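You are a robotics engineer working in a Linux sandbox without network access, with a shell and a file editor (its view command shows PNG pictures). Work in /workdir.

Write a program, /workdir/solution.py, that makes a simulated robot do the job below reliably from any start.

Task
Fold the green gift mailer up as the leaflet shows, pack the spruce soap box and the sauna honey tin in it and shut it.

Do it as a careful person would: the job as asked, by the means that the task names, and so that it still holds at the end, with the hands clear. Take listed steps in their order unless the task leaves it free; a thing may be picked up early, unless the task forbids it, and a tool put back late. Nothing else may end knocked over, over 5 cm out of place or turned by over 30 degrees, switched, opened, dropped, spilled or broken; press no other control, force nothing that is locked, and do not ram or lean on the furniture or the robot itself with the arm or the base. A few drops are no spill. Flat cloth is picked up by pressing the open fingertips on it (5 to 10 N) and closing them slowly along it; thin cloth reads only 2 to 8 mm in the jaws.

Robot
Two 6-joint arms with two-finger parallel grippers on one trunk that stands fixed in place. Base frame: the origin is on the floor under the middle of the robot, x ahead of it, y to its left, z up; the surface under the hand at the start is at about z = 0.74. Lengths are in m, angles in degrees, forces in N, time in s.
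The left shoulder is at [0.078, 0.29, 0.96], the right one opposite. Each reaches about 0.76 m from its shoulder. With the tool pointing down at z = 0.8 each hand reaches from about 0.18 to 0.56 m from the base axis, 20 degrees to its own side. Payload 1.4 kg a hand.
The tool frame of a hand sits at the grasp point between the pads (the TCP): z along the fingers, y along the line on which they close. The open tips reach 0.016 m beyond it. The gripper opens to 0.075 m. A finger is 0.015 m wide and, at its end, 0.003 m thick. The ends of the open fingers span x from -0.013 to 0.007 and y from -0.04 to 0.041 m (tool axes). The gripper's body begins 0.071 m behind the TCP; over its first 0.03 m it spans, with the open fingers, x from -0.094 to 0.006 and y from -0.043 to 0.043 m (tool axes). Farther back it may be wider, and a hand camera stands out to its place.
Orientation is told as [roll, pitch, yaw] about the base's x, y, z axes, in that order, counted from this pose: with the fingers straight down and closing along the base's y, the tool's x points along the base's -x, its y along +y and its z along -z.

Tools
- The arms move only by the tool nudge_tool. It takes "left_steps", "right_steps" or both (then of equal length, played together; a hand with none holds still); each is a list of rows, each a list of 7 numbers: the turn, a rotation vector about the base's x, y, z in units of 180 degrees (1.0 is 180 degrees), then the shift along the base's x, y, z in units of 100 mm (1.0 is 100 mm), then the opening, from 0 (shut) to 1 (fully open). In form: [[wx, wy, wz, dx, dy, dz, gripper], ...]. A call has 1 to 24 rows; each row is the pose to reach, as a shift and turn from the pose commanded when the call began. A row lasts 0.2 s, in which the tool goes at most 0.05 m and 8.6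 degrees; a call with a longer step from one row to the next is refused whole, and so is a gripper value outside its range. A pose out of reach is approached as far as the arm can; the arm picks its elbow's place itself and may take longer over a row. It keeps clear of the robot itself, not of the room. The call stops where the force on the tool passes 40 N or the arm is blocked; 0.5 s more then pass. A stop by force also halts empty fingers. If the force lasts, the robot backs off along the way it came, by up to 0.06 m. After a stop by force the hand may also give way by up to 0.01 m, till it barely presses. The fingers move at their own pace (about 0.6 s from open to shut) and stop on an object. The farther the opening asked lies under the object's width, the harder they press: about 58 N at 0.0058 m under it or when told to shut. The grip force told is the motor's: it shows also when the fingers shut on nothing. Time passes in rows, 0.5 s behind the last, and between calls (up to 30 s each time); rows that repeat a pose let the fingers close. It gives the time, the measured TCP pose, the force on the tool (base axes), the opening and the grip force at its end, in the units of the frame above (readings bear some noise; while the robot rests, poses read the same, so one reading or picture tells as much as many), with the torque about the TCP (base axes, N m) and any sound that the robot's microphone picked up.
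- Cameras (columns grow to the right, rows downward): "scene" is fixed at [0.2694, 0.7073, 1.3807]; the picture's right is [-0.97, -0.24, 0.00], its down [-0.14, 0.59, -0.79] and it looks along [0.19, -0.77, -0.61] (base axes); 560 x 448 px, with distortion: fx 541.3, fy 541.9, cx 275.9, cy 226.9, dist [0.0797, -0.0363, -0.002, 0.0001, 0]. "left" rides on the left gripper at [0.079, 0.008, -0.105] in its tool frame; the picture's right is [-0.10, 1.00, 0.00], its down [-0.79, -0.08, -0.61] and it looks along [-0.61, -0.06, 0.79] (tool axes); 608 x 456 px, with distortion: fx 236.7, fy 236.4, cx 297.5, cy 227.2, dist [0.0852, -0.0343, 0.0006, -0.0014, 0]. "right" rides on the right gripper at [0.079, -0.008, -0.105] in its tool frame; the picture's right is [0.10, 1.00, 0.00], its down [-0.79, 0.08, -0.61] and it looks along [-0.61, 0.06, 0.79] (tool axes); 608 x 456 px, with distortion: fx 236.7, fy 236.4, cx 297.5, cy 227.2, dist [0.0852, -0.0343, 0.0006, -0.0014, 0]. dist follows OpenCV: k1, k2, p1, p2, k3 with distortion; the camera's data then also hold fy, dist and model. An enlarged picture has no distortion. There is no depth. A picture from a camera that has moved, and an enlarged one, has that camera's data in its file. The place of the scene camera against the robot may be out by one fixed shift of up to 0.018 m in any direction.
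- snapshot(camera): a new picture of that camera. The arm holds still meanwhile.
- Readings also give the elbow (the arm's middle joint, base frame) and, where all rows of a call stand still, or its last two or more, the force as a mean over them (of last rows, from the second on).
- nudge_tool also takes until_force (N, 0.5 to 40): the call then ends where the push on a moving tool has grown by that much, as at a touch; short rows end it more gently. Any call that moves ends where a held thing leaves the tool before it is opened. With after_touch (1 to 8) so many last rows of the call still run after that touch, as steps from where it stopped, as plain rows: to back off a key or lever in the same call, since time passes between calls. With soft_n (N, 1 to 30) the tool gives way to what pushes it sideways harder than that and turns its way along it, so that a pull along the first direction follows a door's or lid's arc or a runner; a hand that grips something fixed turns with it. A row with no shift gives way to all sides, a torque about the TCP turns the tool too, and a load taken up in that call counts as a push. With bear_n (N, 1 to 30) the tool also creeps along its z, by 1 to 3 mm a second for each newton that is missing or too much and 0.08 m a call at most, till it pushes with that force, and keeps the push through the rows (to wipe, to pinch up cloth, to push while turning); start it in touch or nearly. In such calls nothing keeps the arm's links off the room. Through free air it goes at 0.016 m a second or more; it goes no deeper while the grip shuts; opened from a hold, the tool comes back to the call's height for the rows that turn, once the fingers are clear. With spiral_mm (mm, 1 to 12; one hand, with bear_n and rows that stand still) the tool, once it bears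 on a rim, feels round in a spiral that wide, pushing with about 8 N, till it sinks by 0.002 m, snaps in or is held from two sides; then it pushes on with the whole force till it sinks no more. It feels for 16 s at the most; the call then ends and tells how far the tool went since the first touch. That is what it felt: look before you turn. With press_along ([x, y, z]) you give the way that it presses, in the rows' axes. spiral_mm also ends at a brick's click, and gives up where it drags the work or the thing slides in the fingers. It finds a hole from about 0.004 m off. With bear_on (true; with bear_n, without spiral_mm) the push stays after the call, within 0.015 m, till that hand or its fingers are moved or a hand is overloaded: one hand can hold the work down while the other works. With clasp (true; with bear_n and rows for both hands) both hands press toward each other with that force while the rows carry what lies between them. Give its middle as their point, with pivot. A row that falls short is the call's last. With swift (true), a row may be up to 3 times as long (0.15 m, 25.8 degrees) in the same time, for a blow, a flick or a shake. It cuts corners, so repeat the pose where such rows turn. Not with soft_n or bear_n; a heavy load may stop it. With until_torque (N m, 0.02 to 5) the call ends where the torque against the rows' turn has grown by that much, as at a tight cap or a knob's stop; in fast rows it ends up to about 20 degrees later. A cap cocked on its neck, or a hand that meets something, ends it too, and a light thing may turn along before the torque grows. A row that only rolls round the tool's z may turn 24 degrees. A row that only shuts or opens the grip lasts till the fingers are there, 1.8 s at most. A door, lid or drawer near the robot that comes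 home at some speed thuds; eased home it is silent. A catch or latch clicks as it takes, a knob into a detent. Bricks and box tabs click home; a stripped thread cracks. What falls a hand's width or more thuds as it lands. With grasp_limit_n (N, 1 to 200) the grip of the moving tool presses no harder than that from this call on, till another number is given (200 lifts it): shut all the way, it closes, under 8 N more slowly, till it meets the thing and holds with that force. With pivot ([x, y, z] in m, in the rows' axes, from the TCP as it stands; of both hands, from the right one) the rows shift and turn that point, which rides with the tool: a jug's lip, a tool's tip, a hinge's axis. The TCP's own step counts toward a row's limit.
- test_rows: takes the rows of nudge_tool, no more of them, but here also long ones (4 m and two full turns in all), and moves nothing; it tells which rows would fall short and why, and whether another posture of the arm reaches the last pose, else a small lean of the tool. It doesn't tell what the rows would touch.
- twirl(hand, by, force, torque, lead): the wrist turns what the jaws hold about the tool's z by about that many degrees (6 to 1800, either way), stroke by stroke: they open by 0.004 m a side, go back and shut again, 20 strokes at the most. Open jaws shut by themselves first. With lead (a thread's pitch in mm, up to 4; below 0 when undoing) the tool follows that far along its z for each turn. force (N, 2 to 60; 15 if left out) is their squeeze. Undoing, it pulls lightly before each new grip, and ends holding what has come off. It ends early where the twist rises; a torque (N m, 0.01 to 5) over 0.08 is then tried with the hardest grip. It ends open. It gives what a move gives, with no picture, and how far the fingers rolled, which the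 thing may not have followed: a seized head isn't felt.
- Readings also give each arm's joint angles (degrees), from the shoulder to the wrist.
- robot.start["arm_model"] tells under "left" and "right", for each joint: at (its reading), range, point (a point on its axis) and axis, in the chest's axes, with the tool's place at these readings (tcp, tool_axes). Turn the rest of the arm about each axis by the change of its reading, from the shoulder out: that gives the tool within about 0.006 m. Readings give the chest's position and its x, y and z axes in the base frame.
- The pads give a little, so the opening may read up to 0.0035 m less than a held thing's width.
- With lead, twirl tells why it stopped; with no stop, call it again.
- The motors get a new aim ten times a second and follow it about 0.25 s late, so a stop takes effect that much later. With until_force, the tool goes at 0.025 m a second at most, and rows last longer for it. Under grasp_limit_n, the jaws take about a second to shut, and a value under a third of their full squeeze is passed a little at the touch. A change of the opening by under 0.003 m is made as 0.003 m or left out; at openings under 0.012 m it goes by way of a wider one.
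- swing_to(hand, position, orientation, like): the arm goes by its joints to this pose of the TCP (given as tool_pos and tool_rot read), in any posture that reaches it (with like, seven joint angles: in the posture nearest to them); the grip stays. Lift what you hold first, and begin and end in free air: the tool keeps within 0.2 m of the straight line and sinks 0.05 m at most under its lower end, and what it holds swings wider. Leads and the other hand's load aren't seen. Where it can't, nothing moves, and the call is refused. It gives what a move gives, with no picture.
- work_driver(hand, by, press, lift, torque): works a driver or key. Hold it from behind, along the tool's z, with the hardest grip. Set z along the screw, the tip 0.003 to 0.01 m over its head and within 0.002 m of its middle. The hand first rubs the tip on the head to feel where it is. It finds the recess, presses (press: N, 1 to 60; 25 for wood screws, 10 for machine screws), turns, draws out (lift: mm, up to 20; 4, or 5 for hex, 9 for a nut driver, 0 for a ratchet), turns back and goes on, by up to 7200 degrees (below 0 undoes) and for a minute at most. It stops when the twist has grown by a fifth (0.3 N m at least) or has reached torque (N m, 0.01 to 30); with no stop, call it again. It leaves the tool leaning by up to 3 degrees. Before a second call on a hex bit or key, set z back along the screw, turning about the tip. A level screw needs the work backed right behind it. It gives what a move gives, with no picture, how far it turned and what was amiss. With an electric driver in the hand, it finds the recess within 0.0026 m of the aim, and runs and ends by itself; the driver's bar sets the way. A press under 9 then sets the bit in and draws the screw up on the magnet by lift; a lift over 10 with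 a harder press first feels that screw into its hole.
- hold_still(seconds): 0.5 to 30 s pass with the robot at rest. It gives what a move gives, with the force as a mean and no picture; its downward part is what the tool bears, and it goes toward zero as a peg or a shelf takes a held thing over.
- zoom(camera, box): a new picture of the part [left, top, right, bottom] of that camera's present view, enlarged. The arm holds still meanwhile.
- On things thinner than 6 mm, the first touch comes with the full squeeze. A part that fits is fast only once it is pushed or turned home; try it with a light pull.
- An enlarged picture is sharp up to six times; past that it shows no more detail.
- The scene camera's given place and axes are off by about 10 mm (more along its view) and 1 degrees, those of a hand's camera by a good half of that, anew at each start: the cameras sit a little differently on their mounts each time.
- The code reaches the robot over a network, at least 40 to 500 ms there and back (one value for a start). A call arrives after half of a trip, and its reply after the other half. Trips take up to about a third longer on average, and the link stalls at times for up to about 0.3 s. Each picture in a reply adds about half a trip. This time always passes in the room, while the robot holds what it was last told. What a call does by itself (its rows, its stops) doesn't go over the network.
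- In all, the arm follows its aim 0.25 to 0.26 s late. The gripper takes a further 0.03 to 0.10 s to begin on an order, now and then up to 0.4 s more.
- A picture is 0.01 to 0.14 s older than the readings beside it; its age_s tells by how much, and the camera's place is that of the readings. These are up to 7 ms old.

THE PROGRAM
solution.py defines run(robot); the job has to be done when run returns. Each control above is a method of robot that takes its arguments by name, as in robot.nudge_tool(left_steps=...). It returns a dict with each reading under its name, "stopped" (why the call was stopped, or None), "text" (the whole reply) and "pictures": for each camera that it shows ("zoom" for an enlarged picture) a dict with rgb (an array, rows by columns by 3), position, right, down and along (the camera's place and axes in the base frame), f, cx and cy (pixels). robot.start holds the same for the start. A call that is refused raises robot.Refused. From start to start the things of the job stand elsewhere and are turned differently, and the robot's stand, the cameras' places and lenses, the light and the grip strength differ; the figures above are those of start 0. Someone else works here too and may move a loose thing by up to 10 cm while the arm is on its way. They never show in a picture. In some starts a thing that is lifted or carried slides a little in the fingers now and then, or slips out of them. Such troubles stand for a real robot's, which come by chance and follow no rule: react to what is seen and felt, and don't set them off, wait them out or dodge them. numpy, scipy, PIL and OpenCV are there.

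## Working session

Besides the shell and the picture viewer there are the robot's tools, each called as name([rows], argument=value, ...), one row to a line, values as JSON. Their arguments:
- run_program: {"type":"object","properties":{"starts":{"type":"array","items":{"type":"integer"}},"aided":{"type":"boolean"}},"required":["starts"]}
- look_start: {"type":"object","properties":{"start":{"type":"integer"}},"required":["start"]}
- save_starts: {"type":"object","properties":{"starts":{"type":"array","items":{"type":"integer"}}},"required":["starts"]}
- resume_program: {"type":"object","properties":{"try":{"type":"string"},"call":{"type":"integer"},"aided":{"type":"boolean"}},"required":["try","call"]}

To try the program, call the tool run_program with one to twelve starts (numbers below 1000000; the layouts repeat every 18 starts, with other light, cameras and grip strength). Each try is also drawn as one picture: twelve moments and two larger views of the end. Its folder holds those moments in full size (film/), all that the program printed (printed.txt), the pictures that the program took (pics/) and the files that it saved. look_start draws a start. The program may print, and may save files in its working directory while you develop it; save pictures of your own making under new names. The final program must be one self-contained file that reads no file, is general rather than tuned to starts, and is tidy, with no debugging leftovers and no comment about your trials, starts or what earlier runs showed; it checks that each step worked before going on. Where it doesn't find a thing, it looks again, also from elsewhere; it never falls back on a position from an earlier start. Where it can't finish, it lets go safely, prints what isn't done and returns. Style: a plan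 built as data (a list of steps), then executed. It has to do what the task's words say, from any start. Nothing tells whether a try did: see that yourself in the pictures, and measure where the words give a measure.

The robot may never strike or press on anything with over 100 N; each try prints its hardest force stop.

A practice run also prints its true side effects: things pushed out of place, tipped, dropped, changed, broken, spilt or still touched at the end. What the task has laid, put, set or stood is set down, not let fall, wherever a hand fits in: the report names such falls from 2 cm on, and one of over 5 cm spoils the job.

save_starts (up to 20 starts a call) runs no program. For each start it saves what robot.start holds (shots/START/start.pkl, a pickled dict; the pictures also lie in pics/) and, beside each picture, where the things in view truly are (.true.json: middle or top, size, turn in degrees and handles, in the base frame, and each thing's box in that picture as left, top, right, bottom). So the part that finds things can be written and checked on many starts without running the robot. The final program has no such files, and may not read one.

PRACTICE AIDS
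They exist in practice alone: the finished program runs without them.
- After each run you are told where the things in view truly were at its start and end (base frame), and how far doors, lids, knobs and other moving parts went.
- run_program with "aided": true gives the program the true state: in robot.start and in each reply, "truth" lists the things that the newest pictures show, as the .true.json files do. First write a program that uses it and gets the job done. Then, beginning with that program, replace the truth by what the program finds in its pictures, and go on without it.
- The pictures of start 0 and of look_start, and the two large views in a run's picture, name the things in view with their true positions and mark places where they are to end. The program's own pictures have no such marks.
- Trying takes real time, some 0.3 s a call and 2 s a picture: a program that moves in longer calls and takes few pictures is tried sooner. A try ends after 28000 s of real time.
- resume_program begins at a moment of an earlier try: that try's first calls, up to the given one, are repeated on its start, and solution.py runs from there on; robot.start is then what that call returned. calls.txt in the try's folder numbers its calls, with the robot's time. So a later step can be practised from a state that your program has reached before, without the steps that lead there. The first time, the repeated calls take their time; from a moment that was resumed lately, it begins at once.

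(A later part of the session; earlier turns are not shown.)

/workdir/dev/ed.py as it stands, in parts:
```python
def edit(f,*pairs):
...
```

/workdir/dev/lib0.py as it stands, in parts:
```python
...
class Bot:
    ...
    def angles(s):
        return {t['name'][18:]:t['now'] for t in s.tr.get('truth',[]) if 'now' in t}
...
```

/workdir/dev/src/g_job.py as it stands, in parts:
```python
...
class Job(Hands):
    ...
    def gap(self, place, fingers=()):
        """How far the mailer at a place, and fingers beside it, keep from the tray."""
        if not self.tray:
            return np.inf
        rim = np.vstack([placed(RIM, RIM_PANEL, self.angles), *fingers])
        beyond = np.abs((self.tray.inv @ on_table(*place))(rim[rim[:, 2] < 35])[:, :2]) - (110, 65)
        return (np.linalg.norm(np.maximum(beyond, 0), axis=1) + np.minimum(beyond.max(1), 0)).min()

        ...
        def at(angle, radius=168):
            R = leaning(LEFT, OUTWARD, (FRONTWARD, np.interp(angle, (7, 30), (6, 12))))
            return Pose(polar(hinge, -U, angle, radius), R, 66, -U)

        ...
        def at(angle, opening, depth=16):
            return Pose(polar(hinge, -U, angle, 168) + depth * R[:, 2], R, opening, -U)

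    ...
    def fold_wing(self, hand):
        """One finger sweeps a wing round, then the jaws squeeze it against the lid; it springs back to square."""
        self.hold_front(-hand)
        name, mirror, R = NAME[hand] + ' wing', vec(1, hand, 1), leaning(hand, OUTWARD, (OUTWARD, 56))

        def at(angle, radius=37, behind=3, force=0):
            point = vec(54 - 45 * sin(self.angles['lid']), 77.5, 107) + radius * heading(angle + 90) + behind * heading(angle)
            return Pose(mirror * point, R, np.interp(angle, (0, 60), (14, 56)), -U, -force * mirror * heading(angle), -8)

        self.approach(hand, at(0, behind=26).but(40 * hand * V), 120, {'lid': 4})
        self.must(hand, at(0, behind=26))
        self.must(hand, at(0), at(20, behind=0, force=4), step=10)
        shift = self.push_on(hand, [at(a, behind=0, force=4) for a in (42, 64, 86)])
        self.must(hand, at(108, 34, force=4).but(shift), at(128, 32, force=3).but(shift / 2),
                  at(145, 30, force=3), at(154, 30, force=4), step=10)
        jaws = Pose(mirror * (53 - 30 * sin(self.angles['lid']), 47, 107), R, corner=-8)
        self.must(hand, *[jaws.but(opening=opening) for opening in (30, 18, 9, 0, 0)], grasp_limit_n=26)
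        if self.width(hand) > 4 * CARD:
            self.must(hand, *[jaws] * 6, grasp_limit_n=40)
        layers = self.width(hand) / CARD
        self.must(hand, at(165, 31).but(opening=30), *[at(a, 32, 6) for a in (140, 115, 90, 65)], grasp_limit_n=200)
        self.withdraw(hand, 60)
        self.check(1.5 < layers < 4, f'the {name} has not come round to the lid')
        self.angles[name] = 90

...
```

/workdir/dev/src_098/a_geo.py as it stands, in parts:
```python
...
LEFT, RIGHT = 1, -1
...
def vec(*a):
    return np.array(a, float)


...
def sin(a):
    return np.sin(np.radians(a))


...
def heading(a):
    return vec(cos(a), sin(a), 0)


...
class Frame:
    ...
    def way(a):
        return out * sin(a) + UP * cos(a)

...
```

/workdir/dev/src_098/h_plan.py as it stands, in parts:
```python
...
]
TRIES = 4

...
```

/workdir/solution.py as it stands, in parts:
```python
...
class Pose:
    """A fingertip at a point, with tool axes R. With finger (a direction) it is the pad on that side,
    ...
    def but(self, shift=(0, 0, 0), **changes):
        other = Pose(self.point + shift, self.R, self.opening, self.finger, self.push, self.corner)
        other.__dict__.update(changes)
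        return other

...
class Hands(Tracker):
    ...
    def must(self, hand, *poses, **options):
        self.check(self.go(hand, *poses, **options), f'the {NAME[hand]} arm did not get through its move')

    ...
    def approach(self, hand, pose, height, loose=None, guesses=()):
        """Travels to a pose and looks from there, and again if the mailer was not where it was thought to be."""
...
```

```bash
cd /workdir/dev; sed -i 's/^TRIES = 4/TRIES = 6/' src/h_plan.py; awk 'length>120{print FILENAME":"FNR": "$0}' src/?_*.py; sed -n 1,16p src/a_geo.py
```

```text
src/g_job.py:68:             if min(self.gap(start + step * (1, 1, turned)) for step in way[2:] for turned in (0.6, 1)) > min(35, length / 4):
src/g_job.py:153:         self.must(LEFT, *[p.but(push=3.5 * U) for p in (at(first, 66), at(25, 66), at(40, 66), at(55, 40, 20), pose)], step=20)
src/g_job.py:527:             point = vec(54 - 45 * sin(self.angles['lid']), 77.5, 107) + radius * heading(angle + 90) + behind * heading(angle)
src/g_job.py:528:             return Pose(mirror * point, R, np.interp(angle, (0, 60), (14, 56)), -U, -force * mirror * heading(angle), -8)
src/g_job.py:609:         self.must(RIGHT, at(lid + 3, tuck + 4), *[at(*both) for both in ((8, 64), (16, 78), (25, 92), (33, 102))], step=10)
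import re

import cv2
import numpy as np
from scipy.optimize import least_squares
from scipy.spatial.transform import Rotation

# Lengths are in mm, angles in degrees and forces in N. The mailer's own axes are
# U (from the front wall to the lid), V (to its left) and UP, from the middle of its base.
U, V, UP = np.eye(3)
LEFT, RIGHT = 1, -1
NAME = {LEFT: 'left', RIGHT: 'right'}
TABLE = 740.0
BACKWARD, OUTWARD, FRONTWARD = 0, 90, 180
```

```bash
cd /workdir/dev; python3 - <<'P'
from ed import edit
edit('a_geo.py',("import re\n\nimport cv2",'''"""Folds the green gift mailer up, packs the spruce soap box and the sauna honey tin in it and shuts it."""
import re

import cv2'''))
edit('g_job.py',
 ("            if min(self.gap(start + step * (1, 1, turned)) for step in way[2:] for turned in (0.6, 1)) > min(35, length / 4):\n",
  "            gaps = [self.gap(start + step * (1, 1, turned)) for step in way[2:] for turned in (0.6, 1)]\n            if min(gaps) > min(35, length / 4):\n"),
 ("        self.must(LEFT, *[p.but(push=3.5 * U) for p in (at(first, 66), at(25, 66), at(40, 66), at(55, 40, 20), pose)], step=20)\n",
  "        way = at(first, 66), at(25, 66), at(40, 66), at(55, 40, 20), pose\n        self.must(LEFT, *[p.but(push=3.5 * U) for p in way], step=20)\n"),
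 ("            point = vec(54 - 45 * sin(self.angles['lid'])","\n        self.approach(hand, at(0, behind=26)",
  """            hinge = vec(54 - 45 * sin(self.angles['lid']), 77.5, 107)
            return Pose(mirror * (hinge + radius * heading(angle + 90) + behind * heading(angle)), R,
                        np.interp(angle, (0, 60), (14, 56)), -U, -force * mirror * heading(angle), corner=-8)
"""),
 ("        self.must(RIGHT, at(lid + 3, tuck + 4), *[at(*both) for both in ((8, 64), (16, 78), (25, 92), (33, 102))], step=10)\n",
  "        self.must(RIGHT, at(lid + 3, tuck + 4), at(8, 64), at(16, 78), at(25, 92), at(33, 102), step=10)\n"))
P
sh go.sh; python3 -m pyflakes ../solution.py 2>&1 | head -3
```

```text
python3.13: No module named pyflakes
```

```bash
cd /workdir/dev; cat src/?_*.py > ../solution.py; python3 -m py_compile ../solution.py; wc -l ../solution.py
```

```text
1662 ../solution.py
```

run_program(starts=[53,54,55,56,57,58,59,60,61,62])

```text
start 53: the program ran to its end; ended at 541 s after 410 calls; force stops 0; side effects: none; picture: runs/100_start53/film.png
truly, at the start (base frame, m): green gift mailer middle [0.384, -0.171, 0.741], turned -88.0 degrees; spruce soap box middle [0.391, 0.143, 0.753], turned -112.0 degrees; green gift mailer inside top [0.388, -0.171, 0.743], turned -88.0 degrees; sauna honey tin middle [0.474, 0.103, 0.753], turned -122.0 degrees; small order tray middle [0.431, 0.124, 0.745], turned -116.0 degrees; green gift mailer left inner wall middle [0.377, 0.015, 0.741], turned to 0.0 degrees (shut 90.0, open 0.0); green gift mailer left wall top middle [0.378, -0.018, 0.741], turned to 0.0 degrees (shut 90.0, open 0.0); green gift mailer front wall middle [0.3, -0.174, 0.741], turned to 0.0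 degrees (shut 90.0, open 0.0); green gift mailer right front ear middle [0.304, -0.283, 0.741], turned to -0.0 degrees (shut 90.0, open 0.0); green gift mailer right outer wall middle [0.388, -0.29, 0.741], turned to -0.0 degrees (shut 90.0, open 0.0); green gift mailer left outer wall middle [0.379, -0.052, 0.741], turned to -0.0 degrees (shut 90.0, open 0.0); green gift mailer left front ear middle [0.297, -0.065, 0.741], turned to -0.0 degrees (shut 90.0, open 0.0); green gift mailer right wall top middle [0.389, -0.324, 0.741], turned to 0.0 degrees (shut 90.0, open 0.0); green gift mailer right inner wall middle [0.39, -0.357, 0.741], turned to 0.0 degrees (shut 90.0, open 0.0); green gift mailer back wall middle [0.468, -0.168, 0.741], turned to -0.0 degrees (shut 90.0, open 0.0); green gift mailer right back ear middle [0.471, -0.277, 0.741], turned to 0.0 degrees (shut 90.0, open 0.0)
truly, at the end (base frame, m): green gift mailer middle [0.394, -0.069, 0.741], turned -100.0 degrees; spruce soap box middle [0.401, -0.102, 0.752], turned -10.0 degrees; green gift mailer inside top [0.398, -0.069, 0.743], turned -100.0 degrees; sauna honey tin middle [0.404, -0.031, 0.752], turned -109.0 degrees; green gift mailer right wall top middle [0.38, -0.153, 0.802], turned to 91.4 degrees (shut 90.0, open 0.0); green gift mailer right outer wall middle [0.379, -0.156, 0.772], turned to 89.6 degrees (shut 90.0, open 0.0); green gift mailer right lid wing middle [0.382, -0.144, 0.778], turned to 90.7 degrees (shut 90.0, open 0.0); green gift mailer right inner wall middle [0.38, -0.149, 0.772], turned to 88.0 degrees (shut 90.0, open 0.0); small order tray middle [0.431, 0.124, 0.745], turned -116.0 degrees; green gift mailer left wall top middle [0.409, 0.015, 0.803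], turned to 80.4 degrees (shut 90.0, open 0.0); green gift mailer lid middle [0.395, -0.069, 0.8], turned to 91.5 degrees (shut 90.0, open 0.0); green gift mailer left outer wall middle [0.41, 0.019, 0.772], turned to 89.6 degrees (shut 90.0, open 0.0); green gift mailer left inner wall middle [0.409, 0.012, 0.774], turned to 98.8 degrees (shut 90.0, open 0.0); green gift mailer left lid wing middle [0.409, 0.006, 0.778], turned to 93.8 degrees (shut 90.0, open 0.0); green gift mailer tuck flap middle [0.344, -0.06, 0.771], turned to 88.1 degrees (shut 90.0, open 0.0); green gift mailer front wall middle [0.341, -0.059, 0.772], turned to 89.4 degrees (shut 90.0, open 0.0)
truly, parts that move: green gift mailer left inner wall turns from 90 (shut) to 0 (open) degrees: 0 at the start, 0 to 111.7 on the way, 98.8 at the end; green gift mailer left wall top turns from 90 (shut) to 0 (open) degrees: 0 at the start, -0.2 to 97.3 on the way, 80.4 at the end; green gift mailer front wall turns from 90 (shut) to 0 (open) degrees: 0 at the start, 0 to 152.5 on the way, 89.4 at the end; green gift mailer right front ear turns from 90 (shut) to 0 (open) degrees: -0 at the start, -35.2 to 169.2 on the way, 89.5 at the end; green gift mailer right outer wall turns from 90 (shut) to 0 (open) degrees: -0 at the start, -0 to 90.5 on the way, 89.6 at the end; green gift mailer left outer wall turns from 90 (shut) to 0 (open) degrees: -0 at the start, -0.1 to 90.5 on the way, 89.6 at the end; green gift mailer left front ear turns from 90 (shut) to 0 (open) degrees: -0 at the start, -35.2 to 165.9 on the way, 89.5 at the end; green gift mailer right wall top turns from 90 (shut) to 0 (open) degrees: 0 at the start, -0.3 to 99.3 on the way, 91.4 at the end
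Trouble in the step "set the back wall square": the back wall leans back.
The mailer is folded, packed and shut.

start 54: the program ran to its end; ended at 581 s after 419 calls; force stops 0; side effects: none; picture: runs/100_start54/film.png
truly, at the start (base frame, m): green gift mailer middle [0.276, -0.104, 0.741], turned -76.0 degrees; spruce soap box middle [0.388, 0.231, 0.753], turned 119.0 degrees; green gift mailer inside top [0.28, -0.103, 0.743], turned -76.0 degrees; sauna honey tin middle [0.304, 0.191, 0.753], turned 109.0 degrees; green gift mailer back wall middle [0.358, -0.084, 0.741], turned to -0.0 degrees (shut 90.0, open 0.0); green gift mailer right back ear middle [0.383, -0.19, 0.741], turned to 0.0 degrees (shut 90.0, open 0.0); green gift mailer right outer wall middle [0.304, -0.22, 0.741], turned to -0.0 degrees (shut 90.0, open 0.0); green gift mailer front wall middle [0.194, -0.124, 0.741], turned to 0.0 degrees (shut 90.0, open 0.0); green gift mailer left back ear middle [0.331, 0.021, 0.741], turned to 0.0 degrees (shut 90.0, open 0.0); green gift mailer lid middle [0.439, -0.064, 0.741], turned to -0.0 degrees (shut 90.0, open 0.0); green gift mailer left outer wall middle [0.248, 0.011, 0.741], turned to -0.0 degrees (shut 90.0, open 0.0); green gift mailer right wall top middle [0.313, -0.253, 0.741], turned to 0.0 degrees (shut 90.0, open 0.0); small order tray middle [0.348, 0.212, 0.745], turned 115.0 degrees; green gift mailer right lid wing middle [0.463, -0.161, 0.741], turned to 0.0 degrees (shut 90.0, open 0.0); green gift mailer right front ear middle [0.221, -0.23, 0.741], turned to -0.0 degrees (shut 90.0, open 0.0); green gift mailer left wall top middle [0.24, 0.044, 0.741], turned to 0.0 degrees (shut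 90.0, open 0.0)
truly, at the end (base frame, m): green gift mailer middle [0.403, -0.072, 0.741], turned -99.0 degrees; spruce soap box middle [0.407, -0.108, 0.752], turned 171.0 degrees; green gift mailer inside top [0.407, -0.072, 0.743], turned -99.0 degrees; sauna honey tin middle [0.409, -0.038, 0.752], turned 154.0 degrees; green gift mailer right wall top middle [0.39, -0.156, 0.803], turned to 88.4 degrees (shut 90.0, open 0.0); green gift mailer right outer wall middle [0.39, -0.159, 0.772], turned to 89.5 degrees (shut 90.0, open 0.0); green gift mailer right lid wing middle [0.392, -0.148, 0.778], turned to 91.0 degrees (shut 90.0, open 0.0); green gift mailer right inner wall middle [0.391, -0.152, 0.773], turned to 90.9 degrees (shut 90.0, open 0.0); green gift mailer left wall top middle [0.416, 0.013, 0.802], turned to 92.8 degrees (shut 90.0, open 0.0); small order tray middle [0.352, 0.213, 0.745], turned 117.0 degrees; green gift mailer lid middle [0.403, -0.072, 0.8], turned to 91.5 degrees (shut 90.0, open 0.0); green gift mailer left outer wall middle [0.416, 0.016, 0.772], turned to 89.6 degrees (shut 90.0, open 0.0); green gift mailer left inner wall middle [0.415, 0.009, 0.772], turned to 86.5 degrees (shut 90.0, open 0.0); green gift mailer left lid wing middle [0.415, 0.003, 0.778], turned to 92.9 degrees (shut 90.0, open 0.0); green gift mailer tuck flap middle [0.352, -0.064, 0.771], turned to 88.1 degrees (shut 90.0, open 0.0); green gift mailer front wall middle [0.349, -0.063, 0.772], turned to 89.4 degrees (shut 90.0, open 0.0)
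truly, parts that move: green gift mailer back wall turns from 90 (shut) to 0 (open) degrees: -0 at the start, -0 to 161.5 on the way, 91 at the end; green gift mailer right back ear turns from 90 (shut) to 0 (open) degrees: 0 at the start, -67.1 to 169.7 on the way, 89.5 at the end; green gift mailer right outer wall turns from 90 (shut) to 0 (open) degrees: -0 at the start, -0 to 90.4 on the way, 89.5 at the end; green gift mailer front wall turns from 90 (shut) to 0 (open) degrees: 0 at the start, 0 to 158.9 on the way, 89.4 at the end; green gift mailer left back ear turns from 90 (shut) to 0 (open) degrees: 0 at the start, -67.1 to 164.8 on the way, 89.5 at the end; green gift mailer lid turns from 90 (shut) to 0 (open) degrees: -0 at the start, -9.4 to 91.5 on the way, 91.5 at the end; green gift mailer left outer wall turns from 90 (shut) to 0 (open) degrees: -0 at the start, -0.1 to 90.4 on the way, 89.6 at the end; green gift mailer right wall top turns from 90 (shut) to 0 (open) degrees: 0 at the start, -0.3 to 99.4 on the way, 88.4 at the end
The mailer is folded, packed and shut.

start 55: the program ran to its end; ended at 606 s after 405 calls; force stops 0; side effects: none; picture: runs/100_start55/film.png
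truly, at the start (base frame, m): green gift mailer middle [0.377, -0.184, 0.741], turned -67.0 degrees; spruce soap box middle [0.517, 0.134, 0.753], turned 101.0 degrees; green gift mailer inside top [0.381, -0.182, 0.743], turned -67.0 degrees; sauna honey tin middle [0.425, 0.122, 0.753], turned 91.0 degrees; green gift mailer front wall middle [0.3, -0.217, 0.741], turned to 0.0 degrees (shut 90.0, open 0.0); water jug middle [0.485, 0.67, 0.912], turned -70.0 degrees; green gift mailer back wall middle [0.455, -0.151, 0.741], turned to -0.0 degrees (shut 90.0, open 0.0); green gift mailer left outer wall middle [0.331, -0.074, 0.741], turned to -0.0 degrees (shut 90.0, open 0.0); green gift mailer left front ear middle [0.258, -0.116, 0.741], turned to -0.0 degrees (shut 90.0, open 0.0); green gift mailer left back ear middle [0.412, -0.052, 0.741], turned to 0.0 degrees (shut 90.0, open 0.0); green gift mailer left wall top middle [0.318, -0.043, 0.741], turned to 0.0 degrees (shut 90.0, open 0.0); green gift mailer right outer wall middle [0.423, -0.294, 0.741], turned to -0.0 degrees (shut 90.0, open 0.0); green gift mailer right front ear middle [0.343, -0.316, 0.741], turned to -0.0 degrees (shut 90.0, open 0.0); green gift mailer right back ear middle [0.496, -0.252, 0.741], turned to 0.0 degrees (shut 90.0, open 0.0); green gift mailer left inner wall middle [0.305, -0.012, 0.741], turned to 0.0 degrees (shut 90.0, open 0.0); green gift mailer right wall top middle [0.436, -0.325, 0.741], turned to 0.0 degrees (shut 90.0, open 0.0)
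truly, at the end (base frame, m): green gift mailer middle [0.384, -0.053, 0.741], turned -95.0 degrees; spruce soap box middle [0.389, -0.086, 0.752], turned 176.0 degrees; green gift mailer inside top [0.388, -0.053, 0.743], turned -95.0 degrees; sauna honey tin middle [0.388, -0.02, 0.752], turned 110.0 degrees; green gift mailer right wall top middle [0.376, -0.138, 0.802], turned to 92.2 degrees (shut 90.0, open 0.0); green gift mailer right outer wall middle [0.376, -0.141, 0.772], turned to 89.6 degrees (shut 90.0, open 0.0); green gift mailer right lid wing middle [0.378, -0.13, 0.778], turned to 90.5 degrees (shut 90.0, open 0.0); green gift mailer right inner wall middle [0.376, -0.134, 0.772], turned to 87.1 degrees (shut 90.0, open 0.0); green gift mailer lid middle [0.384, -0.053, 0.8], turned to 91.5 degrees (shut 90.0, open 0.0); green gift mailer left wall top middle [0.391, 0.032, 0.802], turned to 91.5 degrees (shut 90.0, open 0.0); green gift mailer tuck flap middle [0.332, -0.048, 0.771], turned to 88.1 degrees (shut 90.0, open 0.0); green gift mailer front wall middle [0.329, -0.048, 0.772], turned to 89.3 degrees (shut 90.0, open 0.0); small order tray middle [0.473, 0.131, 0.745], turned 97.0 degrees; green gift mailer left outer wall middle [0.391, 0.035, 0.772], turned to 89.6 degrees (shut 90.0, open 0.0); green gift mailer back wall middle [0.437, -0.058, 0.772], turned to 91.1 degrees (shut 90.0, open 0.0); green gift mailer left inner wall middle [0.391, 0.028, 0.772], turned to 87.8 degrees (shut 90.0, open 0.0)
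truly, parts that move: green gift mailer front wall turns from 90 (shut) to 0 (open) degrees: 0 at the start, 0 to 161.9 on the way, 89.3 at the end; green gift mailer back wall turns from 90 (shut) to 0 (open) degrees: -0 at the start, -0 to 161.7 on the way, 91.1 at the end; green gift mailer left outer wall turns from 90 (shut) to 0 (open) degrees: -0 at the start, -0.1 to 90.4 on the way, 89.6 at the end; green gift mailer left front ear turns from 90 (shut) to 0 (open) degrees: -0 at the start, -69.5 to 167.2 on the way, 89.5 at the end; green gift mailer left back ear turns from 90 (shut) to 0 (open) degrees: 0 at the start, -67.6 to 165.6 on the way, 89.5 at the end; green gift mailer left wall top turns from 90 (shut) to 0 (open) degrees: 0 at the start, 0 to 99.5 on the way, 91.5 at the end; green gift mailer right outer wall turns from 90 (shut) to 0 (open) degrees: -0 at the start, -0 to 90.4 on the way, 89.6 at the end; green gift mailer right front ear turns from 90 (shut) to 0 (open) degrees: -0 at the start, -69.5 to 165.1 on the way, 89.5 at the end
The mailer is folded, packed and shut.

start 56: the program ran to its end; ended at 620 s after 416 calls; force stops 0; side effects: none; picture: runs/100_start56/film.png
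truly, at the start (base frame, m): green gift mailer middle [0.302, -0.144, 0.741], turned -89.0 degrees; spruce soap box middle [0.436, 0.164, 0.753], turned 46.0 degrees; green gift mailer inside top [0.306, -0.144, 0.743], turned -89.0 degrees; sauna honey tin middle [0.374, 0.233, 0.753], turned 36.0 degrees; water jug middle [0.485, 0.72, 0.912], turned -70.0 degrees; green gift mailer left front ear middle [0.216, -0.038, 0.741], turned to -0.0 degrees (shut 90.0, open 0.0); green gift mailer front wall middle [0.218, -0.146, 0.741], turned to -0.0 degrees (shut 90.0, open 0.0); green gift mailer left outer wall middle [0.299, -0.025, 0.741], turned to -0.0 degrees (shut 90.0, open 0.0); green gift mailer left wall top middle [0.298, 0.009, 0.741], turned to 0.0 degrees (shut 90.0, open 0.0); green gift mailer left inner wall middle [0.297, 0.042, 0.741], turned to 0.0 degrees (shut 90.0, open 0.0); green gift mailer left back ear middle [0.382, -0.033, 0.741], turned to 0.0 degrees (shut 90.0, open 0.0); green gift mailer back wall middle [0.387, -0.142, 0.741], turned to -0.0 degrees (shut 90.0, open 0.0); green gift mailer right front ear middle [0.222, -0.255, 0.741], turned to -0.0 degrees (shut 90.0, open 0.0); green gift mailer right outer wall middle [0.305, -0.263, 0.741], turned to -0.0 degrees (shut 90.0, open 0.0); green gift mailer right back ear middle [0.388, -0.251, 0.741], turned to 0.0 degrees (shut 90.0, open 0.0); green gift mailer right wall top middle [0.306, -0.297, 0.741], turned to 0.0 degrees (shut 90.0, open 0.0)
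truly, at the end (base frame, m): green gift mailer middle [0.388, -0.062, 0.741], turned -95.0 degrees; spruce soap box middle [0.396, -0.101, 0.752], turned -5.0 degrees; green gift mailer inside top [0.392, -0.062, 0.743], turned -95.0 degrees; sauna honey tin middle [0.39, -0.031, 0.752], turned 41.0 degrees; green gift mailer right wall top middle [0.381, -0.147, 0.802], turned to 92.7 degrees (shut 90.0, open 0.0); green gift mailer right outer wall middle [0.38, -0.15, 0.772], turned to 89.6 degrees (shut 90.0, open 0.0); green gift mailer right lid wing middle [0.383, -0.138, 0.778], turned to 91.1 degrees (shut 90.0, open 0.0); green gift mailer right inner wall middle [0.381, -0.143, 0.772], turned to 86.6 degrees (shut 90.0, open 0.0); small order tray middle [0.406, 0.197, 0.745], turned 42.0 degrees; green gift mailer lid middle [0.388, -0.062, 0.8], turned to 91.5 degrees (shut 90.0, open 0.0); green gift mailer left wall top middle [0.395, 0.023, 0.802], turned to 92.8 degrees (shut 90.0, open 0.0); green gift mailer left outer wall middle [0.395, 0.026, 0.772], turned to 89.6 degrees (shut 90.0, open 0.0); green gift mailer tuck flap middle [0.337, -0.058, 0.771], turned to 88.1 degrees (shut 90.0, open 0.0); green gift mailer front wall middle [0.334, -0.057, 0.772], turned to 89.3 degrees (shut 90.0, open 0.0); green gift mailer left inner wall middle [0.395, 0.019, 0.772], turned to 86.6 degrees (shut 90.0, open 0.0); green gift mailer left lid wing middle [0.396, 0.014, 0.778], turned to 91.6 degrees (shut 90.0, open 0.0)
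truly, parts that move: green gift mailer left front ear turns from 90 (shut) to 0 (open) degrees: -0 at the start, -58.7 to 166.9 on the way, 89.5 at the end; green gift mailer front wall turns from 90 (shut) to 0 (open) degrees: -0 at the start, -0 to 159.6 on the way, 89.3 at the end; green gift mailer left outer wall turns from 90 (shut) to 0 (open) degrees: -0 at the start, -0.1 to 90.5 on the way, 89.6 at the end; green gift mailer left wall top turns from 90 (shut) to 0 (open) degrees: 0 at the start, -0.3 to 98.3 on the way, 92.8 at the end; green gift mailer left inner wall turns from 90 (shut) to 0 (open) degrees: 0 at the start, 0 to 111.6 on the way, 86.6 at the end; green gift mailer left back ear turns from 90 (shut) to 0 (open) degrees: 0 at the start, -53.7 to 163.8 on the way, 89.5 at the end; green gift mailer back wall turns from 90 (shut) to 0 (open) degrees: -0 at the start, -0 to 157.8 on the way, 91 at the end; green gift mailer right front ear turns from 90 (shut) to 0 (open) degrees: -0 at the start, -58.7 to 164.3 on the way, 89.5 at the end
Trouble in the step "fold the right wing of the lid": the right wing has not come round to the lid.
The mailer is folded, packed and shut.

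start 57: the program ran to its end; ended at 586 s after 442 calls; force stops 0; side effects: none; picture: runs/100_start57/film.png
truly, at the start (base frame, m): green gift mailer middle [0.271, -0.176, 0.741], turned -124.0 degrees; spruce soap box middle [0.436, 0.218, 0.753], turned 150.0 degrees; green gift mailer inside top [0.275, -0.178, 0.743], turned -124.0 degrees; sauna honey tin middle [0.383, 0.141, 0.753], turned 140.0 degrees; water jug middle [0.385, 0.67, 0.912], turned -70.0 degrees; green gift mailer left outer wall middle [0.338, -0.077, 0.741], turned to -0.0 degrees (shut 90.0, open 0.0); green gift mailer back wall middle [0.342, -0.223, 0.741], turned to -0.0 degrees (shut 90.0, open 0.0); green gift mailer left back ear middle [0.401, -0.132, 0.741], turned to 0.0 degrees (shut 90.0, open 0.0); green gift mailer front wall middle [0.201, -0.129, 0.741], turned to 0.0 degrees (shut 90.0, open 0.0); green gift mailer left wall top middle [0.357, -0.049, 0.741], turned to 0.0 degrees (shut 90.0, open 0.0); green gift mailer left front ear middle [0.263, -0.039, 0.741], turned to -0.0 degrees (shut 90.0, open 0.0); green gift mailer left inner wall middle [0.375, -0.021, 0.741], turned to 0.0 degrees (shut 90.0, open 0.0); green gift mailer right outer wall middle [0.205, -0.275, 0.741], turned to -0.0 degrees (shut 90.0, open 0.0); green gift mailer lid middle [0.41, -0.269, 0.741], turned to -0.0 degrees (shut 90.0, open 0.0); green gift mailer left lid wing middle [0.466, -0.187, 0.741], turned to 0.0 degrees (shut 90.0, open 0.0); green gift mailer right back ear middle [0.28, -0.312, 0.741], turned to 0.0 degrees (shut 90.0, open 0.0)
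truly, at the end (base frame, m): green gift mailer middle [0.376, -0.072, 0.741], turned -102.0 degrees; spruce soap box middle [0.382, -0.102, 0.752], turned 168.0 degrees; green gift mailer inside top [0.38, -0.073, 0.743], turned -102.0 degrees; sauna honey tin middle [0.384, -0.035, 0.752], turned 153.0 degrees; green gift mailer right wall top middle [0.359, -0.156, 0.803], turned to 84.5 degrees (shut 90.0, open 0.0); green gift mailer right outer wall middle [0.358, -0.159, 0.772], turned to 89.6 degrees (shut 90.0, open 0.0); green gift mailer right lid wing middle [0.362, -0.147, 0.778], turned to 92.1 degrees (shut 90.0, open 0.0); green gift mailer right inner wall middle [0.359, -0.152, 0.773], turned to 94.8 degrees (shut 90.0, open 0.0); small order tray middle [0.411, 0.18, 0.745], turned 146.0 degrees; green gift mailer left wall top middle [0.393, 0.011, 0.803], turned to 89.4 degrees (shut 90.0, open 0.0); green gift mailer lid middle [0.376, -0.072, 0.8], turned to 91.5 degrees (shut 90.0, open 0.0); green gift mailer left outer wall middle [0.393, 0.015, 0.772], turned to 89.5 degrees (shut 90.0, open 0.0); green gift mailer left inner wall middle [0.392, 0.008, 0.773], turned to 89.9 degrees (shut 90.0, open 0.0); green gift mailer left lid wing middle [0.392, 0.002, 0.778], turned to 92.5 degrees (shut 90.0, open 0.0); green gift mailer tuck flap middle [0.325, -0.062, 0.771], turned to 88.1 degrees (shut 90.0, open 0.0); green gift mailer front wall middle [0.322, -0.061, 0.772], turned to 89.3 degrees (shut 90.0, open 0.0)
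truly, parts that move: green gift mailer left outer wall turns from 90 (shut) to 0 (open) degrees: -0 at the start, -0.1 to 90.5 on the way, 89.5 at the end; green gift mailer back wall turns from 90 (shut) to 0 (open) degrees: -0 at the start, -0.1 to 162.6 on the way, 91 at the end; green gift mailer left back ear turns from 90 (shut) to 0 (open) degrees: 0 at the start, -73.6 to 160.4 on the way, 89.5 at the end; green gift mailer front wall turns from 90 (shut) to 0 (open) degrees: 0 at the start, 0 to 158.4 on the way, 89.3 at the end; green gift mailer left wall top turns from 90 (shut) to 0 (open) degrees: 0 at the start, -0.2 to 97.9 on the way, 89.4 at the end; green gift mailer left front ear turns from 90 (shut) to 0 (open) degrees: -0 at the start, -54 to 163 on the way, 89.5 at the end; green gift mailer left inner wall turns from 90 (shut) to 0 (open) degrees: 0 at the start, 0 to 110.9 on the way, 89.9 at the end; green gift mailer right outer wall turns from 90 (shut) to 0 (open) degrees: -0 at the start, -0 to 90.5 on the way, 89.6 at the end
The mailer is folded, packed and shut.

start 58: the program ran to its end; ended at 642 s after 430 calls; force stops 0; side effects: none; picture: runs/100_start58/film.png
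truly, at the start (base frame, m): green gift mailer middle [0.295, -0.153, 0.741], turned -62.0 degrees; spruce soap box middle [0.368, 0.132, 0.753], turned -5.0 degrees; green gift mailer inside top [0.299, -0.152, 0.743], turned -62.0 degrees; sauna honey tin middle [0.383, 0.223, 0.753], turned -15.0 degrees; small order tray middle [0.375, 0.176, 0.745], turned -9.0 degrees; green gift mailer left lid wing middle [0.397, 0.013, 0.741], turned to 0.0 degrees (shut 90.0, open 0.0); green gift mailer left back ear middle [0.318, -0.018, 0.741], turned to 0.0 degrees (shut 90.0, open 0.0); green gift mailer left inner wall middle [0.208, 0.011, 0.741], turned to 0.0 degrees (shut 90.0, open 0.0); green gift mailer left outer wall middle [0.239, -0.049, 0.741], turned to -0.0 degrees (shut 90.0, open 0.0); green gift mailer left wall top middle [0.223, -0.019, 0.741], turned to 0.0 degrees (shut 90.0, open 0.0); green gift mailer left front ear middle [0.171, -0.097, 0.741], turned to -0.0 degrees (shut 90.0, open 0.0); green gift mailer front wall middle [0.221, -0.193, 0.741], turned to 0.0 degrees (shut 90.0, open 0.0); green gift mailer back wall middle [0.37, -0.114, 0.741], turned to -0.0 degrees (shut 90.0, open 0.0); green gift mailer right outer wall middle [0.352, -0.258, 0.741], turned to -0.0 degrees (shut 90.0, open 0.0); green gift mailer right front ear middle [0.273, -0.289, 0.741], turned to -0.0 degrees (shut 90.0, open 0.0); green gift mailer lid middle [0.443, -0.075, 0.741], turned to -0.0 degrees (shut 90.0, open 0.0)
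truly, at the end (base frame, m): green gift mailer middle [0.413, -0.062, 0.741], turned -101.0 degrees; spruce soap box middle [0.416, -0.098, 0.752], turned -12.0 degrees; green gift mailer inside top [0.416, -0.063, 0.743], turned -101.0 degrees; sauna honey tin middle [0.42, -0.029, 0.752], turned -14.0 degrees; green gift mailer right wall top middle [0.397, -0.146, 0.803], turned to 87.0 degrees (shut 90.0, open 0.0); green gift mailer right outer wall middle [0.396, -0.149, 0.772], turned to 89.6 degrees (shut 90.0, open 0.0); green gift mailer right lid wing middle [0.4, -0.136, 0.778], turned to 95.5 degrees (shut 90.0, open 0.0); green gift mailer right inner wall middle [0.398, -0.142, 0.773], turned to 92.3 degrees (shut 90.0, open 0.0); small order tray middle [0.375, 0.176, 0.745], turned -9.0 degrees; green gift mailer lid middle [0.413, -0.062, 0.8], turned to 91.5 degrees (shut 90.0, open 0.0); green gift mailer left wall top middle [0.428, 0.021, 0.803], turned to 81.1 degrees (shut 90.0, open 0.0); green gift mailer left outer wall middle [0.429, 0.025, 0.772], turned to 89.6 degrees (shut 90.0, open 0.0); green gift mailer tuck flap middle [0.362, -0.053, 0.771], turned to 88.1 degrees (shut 90.0, open 0.0); green gift mailer front wall middle [0.359, -0.052, 0.772], turned to 89.3 degrees (shut 90.0, open 0.0); green gift mailer left inner wall middle [0.428, 0.018, 0.774], turned to 98.2 degrees (shut 90.0, open 0.0); green gift mailer back wall middle [0.465, -0.072, 0.772], turned to 91.1 degrees (shut 90.0, open 0.0)
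truly, parts that move: green gift mailer left lid wing turns from 90 (shut) to 0 (open) degrees: 0 at the start, -1.3 to 172 on the way, 93.3 at the end; green gift mailer left back ear turns from 90 (shut) to 0 (open) degrees: 0 at the start, -60.5 to 167.3 on the way, 89.5 at the end; green gift mailer left inner wall turns from 90 (shut) to 0 (open) degrees: 0 at the start, 0 to 109.5 on the way, 98.2 at the end; green gift mailer left outer wall turns from 90 (shut) to 0 (open) degrees: -0 at the start, -0.1 to 90.5 on the way, 89.6 at the end; green gift mailer left wall top turns from 90 (shut) to 0 (open) degrees: 0 at the start, -0.3 to 99.5 on the way, 81.1 at the end; green gift mailer left front ear turns from 90 (shut) to 0 (open) degrees: -0 at the start, -61.1 to 170.3 on the way, 89.5 at the end; green gift mailer front wall turns from 90 (shut) to 0 (open) degrees: 0 at the start, 0 to 160.1 on the way, 89.3 at the end; green gift mailer back wall turns from 90 (shut) to 0 (open) degrees: -0 at the start, -0 to 159.4 on the way, 91.1 at the end
The mailer is folded, packed and shut.

start 59: the program ran to its end; ended at 750 s after 482 calls; force stops 0; side effects: none; picture: runs/100_start59/film.png
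truly, at the start (base frame, m): green gift mailer middle [0.277, -0.071, 0.741], turned -64.0 degrees; spruce soap box middle [0.414, 0.25, 0.753], turned 34.0 degrees; green gift mailer inside top [0.28, -0.069, 0.743], turned -64.0 degrees; sauna honey tin middle [0.367, 0.331, 0.753], turned 24.0 degrees; small order tray middle [0.391, 0.289, 0.745], turned 30.0 degrees; green gift mailer left lid wing middle [0.385, 0.091, 0.741], turned to 0.0 degrees (shut 90.0, open 0.0); green gift mailer left inner wall middle [0.196, 0.097, 0.741], turned to 0.0 degrees (shut 90.0, open 0.0); green gift mailer left back ear middle [0.305, 0.063, 0.741], turned to 0.0 degrees (shut 90.0, open 0.0); green gift mailer left wall top middle [0.211, 0.067, 0.741], turned to 0.0 degrees (shut 90.0, open 0.0); green gift mailer left outer wall middle [0.225, 0.037, 0.741], turned to -0.0 degrees (shut 90.0, open 0.0); green gift mailer right inner wall middle [0.357, -0.239, 0.741], turned to 0.0 degrees (shut 90.0, open 0.0); green gift mailer right wall top middle [0.343, -0.209, 0.741], turned to 0.0 degrees (shut 90.0, open 0.0); green gift mailer right front ear middle [0.249, -0.205, 0.741], turned to -0.0 degrees (shut 90.0, open 0.0); green gift mailer right outer wall middle [0.328, -0.178, 0.741], turned to -0.0 degrees (shut 90.0, open 0.0); green gift mailer lid middle [0.428, 0.002, 0.741], turned to -0.0 degrees (shut 90.0, open 0.0); green gift mailer back wall middle [0.353, -0.034, 0.741], turned to -0.0 degrees (shut 90.0, open 0.0)
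truly, at the end (base frame, m): green gift mailer middle [0.382, -0.056, 0.741], turned -98.0 degrees; spruce soap box middle [0.388, -0.092, 0.752], turned -9.0 degrees; green gift mailer inside top [0.386, -0.056, 0.743], turned -98.0 degrees; sauna honey tin middle [0.391, -0.022, 0.752], turned 9.0 degrees; green gift mailer right wall top middle [0.369, -0.14, 0.802], turned to 91.2 degrees (shut 90.0, open 0.0); green gift mailer right outer wall middle [0.369, -0.143, 0.772], turned to 89.6 degrees (shut 90.0, open 0.0); green gift mailer right lid wing middle [0.372, -0.131, 0.778], turned to 92.1 degrees (shut 90.0, open 0.0); green gift mailer right inner wall middle [0.37, -0.136, 0.772], turned to 88.1 degrees (shut 90.0, open 0.0); green gift mailer left wall top middle [0.394, 0.029, 0.802], turned to 92.8 degrees (shut 90.0, open 0.0); green gift mailer lid middle [0.382, -0.056, 0.8], turned to 91.5 degrees (shut 90.0, open 0.0); green gift mailer left outer wall middle [0.394, 0.032, 0.772], turned to 89.6 degrees (shut 90.0, open 0.0); green gift mailer left inner wall middle [0.393, 0.025, 0.772], turned to 86.5 degrees (shut 90.0, open 0.0); green gift mailer left lid wing middle [0.394, 0.019, 0.778], turned to 93.6 degrees (shut 90.0, open 0.0); small order tray middle [0.391, 0.289, 0.745], turned 30.0 degrees; green gift mailer tuck flap middle [0.331, -0.048, 0.771], turned to 88.1 degrees (shut 90.0, open 0.0); green gift mailer front wall middle [0.328, -0.048, 0.772], turned to 89.4 degrees (shut 90.0, open 0.0)
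truly, parts that move: green gift mailer left lid wing turns from 90 (shut) to 0 (open) degrees: 0 at the start, -1.1 to 172 on the way, 93.6 at the end; green gift mailer left inner wall turns from 90 (shut) to 0 (open) degrees: 0 at the start, 0 to 111.5 on the way, 86.5 at the end; green gift mailer left back ear turns from 90 (shut) to 0 (open) degrees: 0 at the start, -63.9 to 160.6 on the way, 89.5 at the end; green gift mailer left wall top turns from 90 (shut) to 0 (open) degrees: 0 at the start, -0.3 to 98.7 on the way, 92.8 at the end; green gift mailer left outer wall turns from 90 (shut) to 0 (open) degrees: -0 at the start, -0 to 90.5 on the way, 89.6 at the end; green gift mailer right inner wall turns from 90 (shut) to 0 (open) degrees: 0 at the start, 0 to 111.2 on the way, 88.1 at the end; green gift mailer right wall top turns from 90 (shut) to 0 (open) degrees: 0 at the start, -0.2 to 99.1 on the way, 91.2 at the end; green gift mailer right front ear turns from 90 (shut) to 0 (open) degrees: -0 at the start, -67.6 to 168.6 on the way, 89.5 at the end
The mailer is folded, packed and shut.

start 60: the program ran to its end; ended at 622 s after 405 calls; force stops 0; side effects: none; picture: runs/100_start60/film.png
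truly, at the start (base frame, m): green gift mailer middle [0.256, -0.075, 0.741], turned -86.0 degrees; spruce soap box middle [0.312, 0.234, 0.753], turned 23.0 degrees; green gift mailer inside top [0.26, -0.075, 0.743], turned -86.0 degrees; sauna honey tin middle [0.282, 0.322, 0.753], turned 13.0 degrees; green gift mailer left outer wall middle [0.247, 0.043, 0.741], turned to -0.0 degrees (shut 90.0, open 0.0); green gift mailer back wall middle [0.34, -0.069, 0.741], turned to -0.0 degrees (shut 90.0, open 0.0); green gift mailer left back ear middle [0.33, 0.039, 0.741], turned to 0.0 degrees (shut 90.0, open 0.0); green gift mailer left wall top middle [0.244, 0.077, 0.741], turned to 0.0 degrees (shut 90.0, open 0.0); green gift mailer front wall middle [0.172, -0.082, 0.741], turned to 0.0 degrees (shut 90.0, open 0.0); green gift mailer left front ear middle [0.164, 0.027, 0.741], turned to -0.0 degrees (shut 90.0, open 0.0); small order tray middle [0.297, 0.277, 0.745], turned 19.0 degrees; green gift mailer left inner wall middle [0.241, 0.11, 0.741], turned to 0.0 degrees (shut 90.0, open 0.0); green gift mailer left lid wing middle [0.415, 0.036, 0.741], turned to 0.0 degrees (shut 90.0, open 0.0); green gift mailer lid middle [0.423, -0.063, 0.741], turned to -0.0 degrees (shut 90.0, open 0.0); green gift mailer right back ear middle [0.347, -0.177, 0.741], turned to 0.0 degrees (shut 90.0, open 0.0); green gift mailer right outer wall middle [0.265, -0.194, 0.741], turned to -0.0 degrees (shut 90.0, open 0.0)
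truly, at the end (base frame, m): green gift mailer middle [0.4, -0.061, 0.741], turned -97.0 degrees; spruce soap box middle [0.407, -0.101, 0.752], turned -7.0 degrees; green gift mailer inside top [0.404, -0.062, 0.743], turned -97.0 degrees; sauna honey tin middle [0.405, -0.031, 0.752], turned 67.0 degrees; green gift mailer right wall top middle [0.39, -0.146, 0.803], turned to 90.4 degrees (shut 90.0, open 0.0); green gift mailer right outer wall middle [0.389, -0.149, 0.772], turned to 89.5 degrees (shut 90.0, open 0.0); green gift mailer right lid wing middle [0.392, -0.136, 0.778], turned to 93.1 degrees (shut 90.0, open 0.0); green gift mailer right inner wall middle [0.39, -0.142, 0.772], turned to 88.9 degrees (shut 90.0, open 0.0); green gift mailer left wall top middle [0.411, 0.023, 0.802], turned to 92.9 degrees (shut 90.0, open 0.0); green gift mailer lid middle [0.401, -0.061, 0.8], turned to 91.5 degrees (shut 90.0, open 0.0); green gift mailer left outer wall middle [0.412, 0.027, 0.772], turned to 89.6 degrees (shut 90.0, open 0.0); green gift mailer left inner wall middle [0.411, 0.02, 0.772], turned to 86.4 degrees (shut 90.0, open 0.0); green gift mailer left lid wing middle [0.411, 0.014, 0.778], turned to 93.8 degrees (shut 90.0, open 0.0); green gift mailer tuck flap middle [0.35, -0.055, 0.771], turned to 88.1 degrees (shut 90.0, open 0.0); green gift mailer front wall middle [0.347, -0.054, 0.772], turned to 89.4 degrees (shut 90.0, open 0.0); green gift mailer back wall middle [0.453, -0.068, 0.772], turned to 91.1 degrees (shut 90.0, open 0.0)
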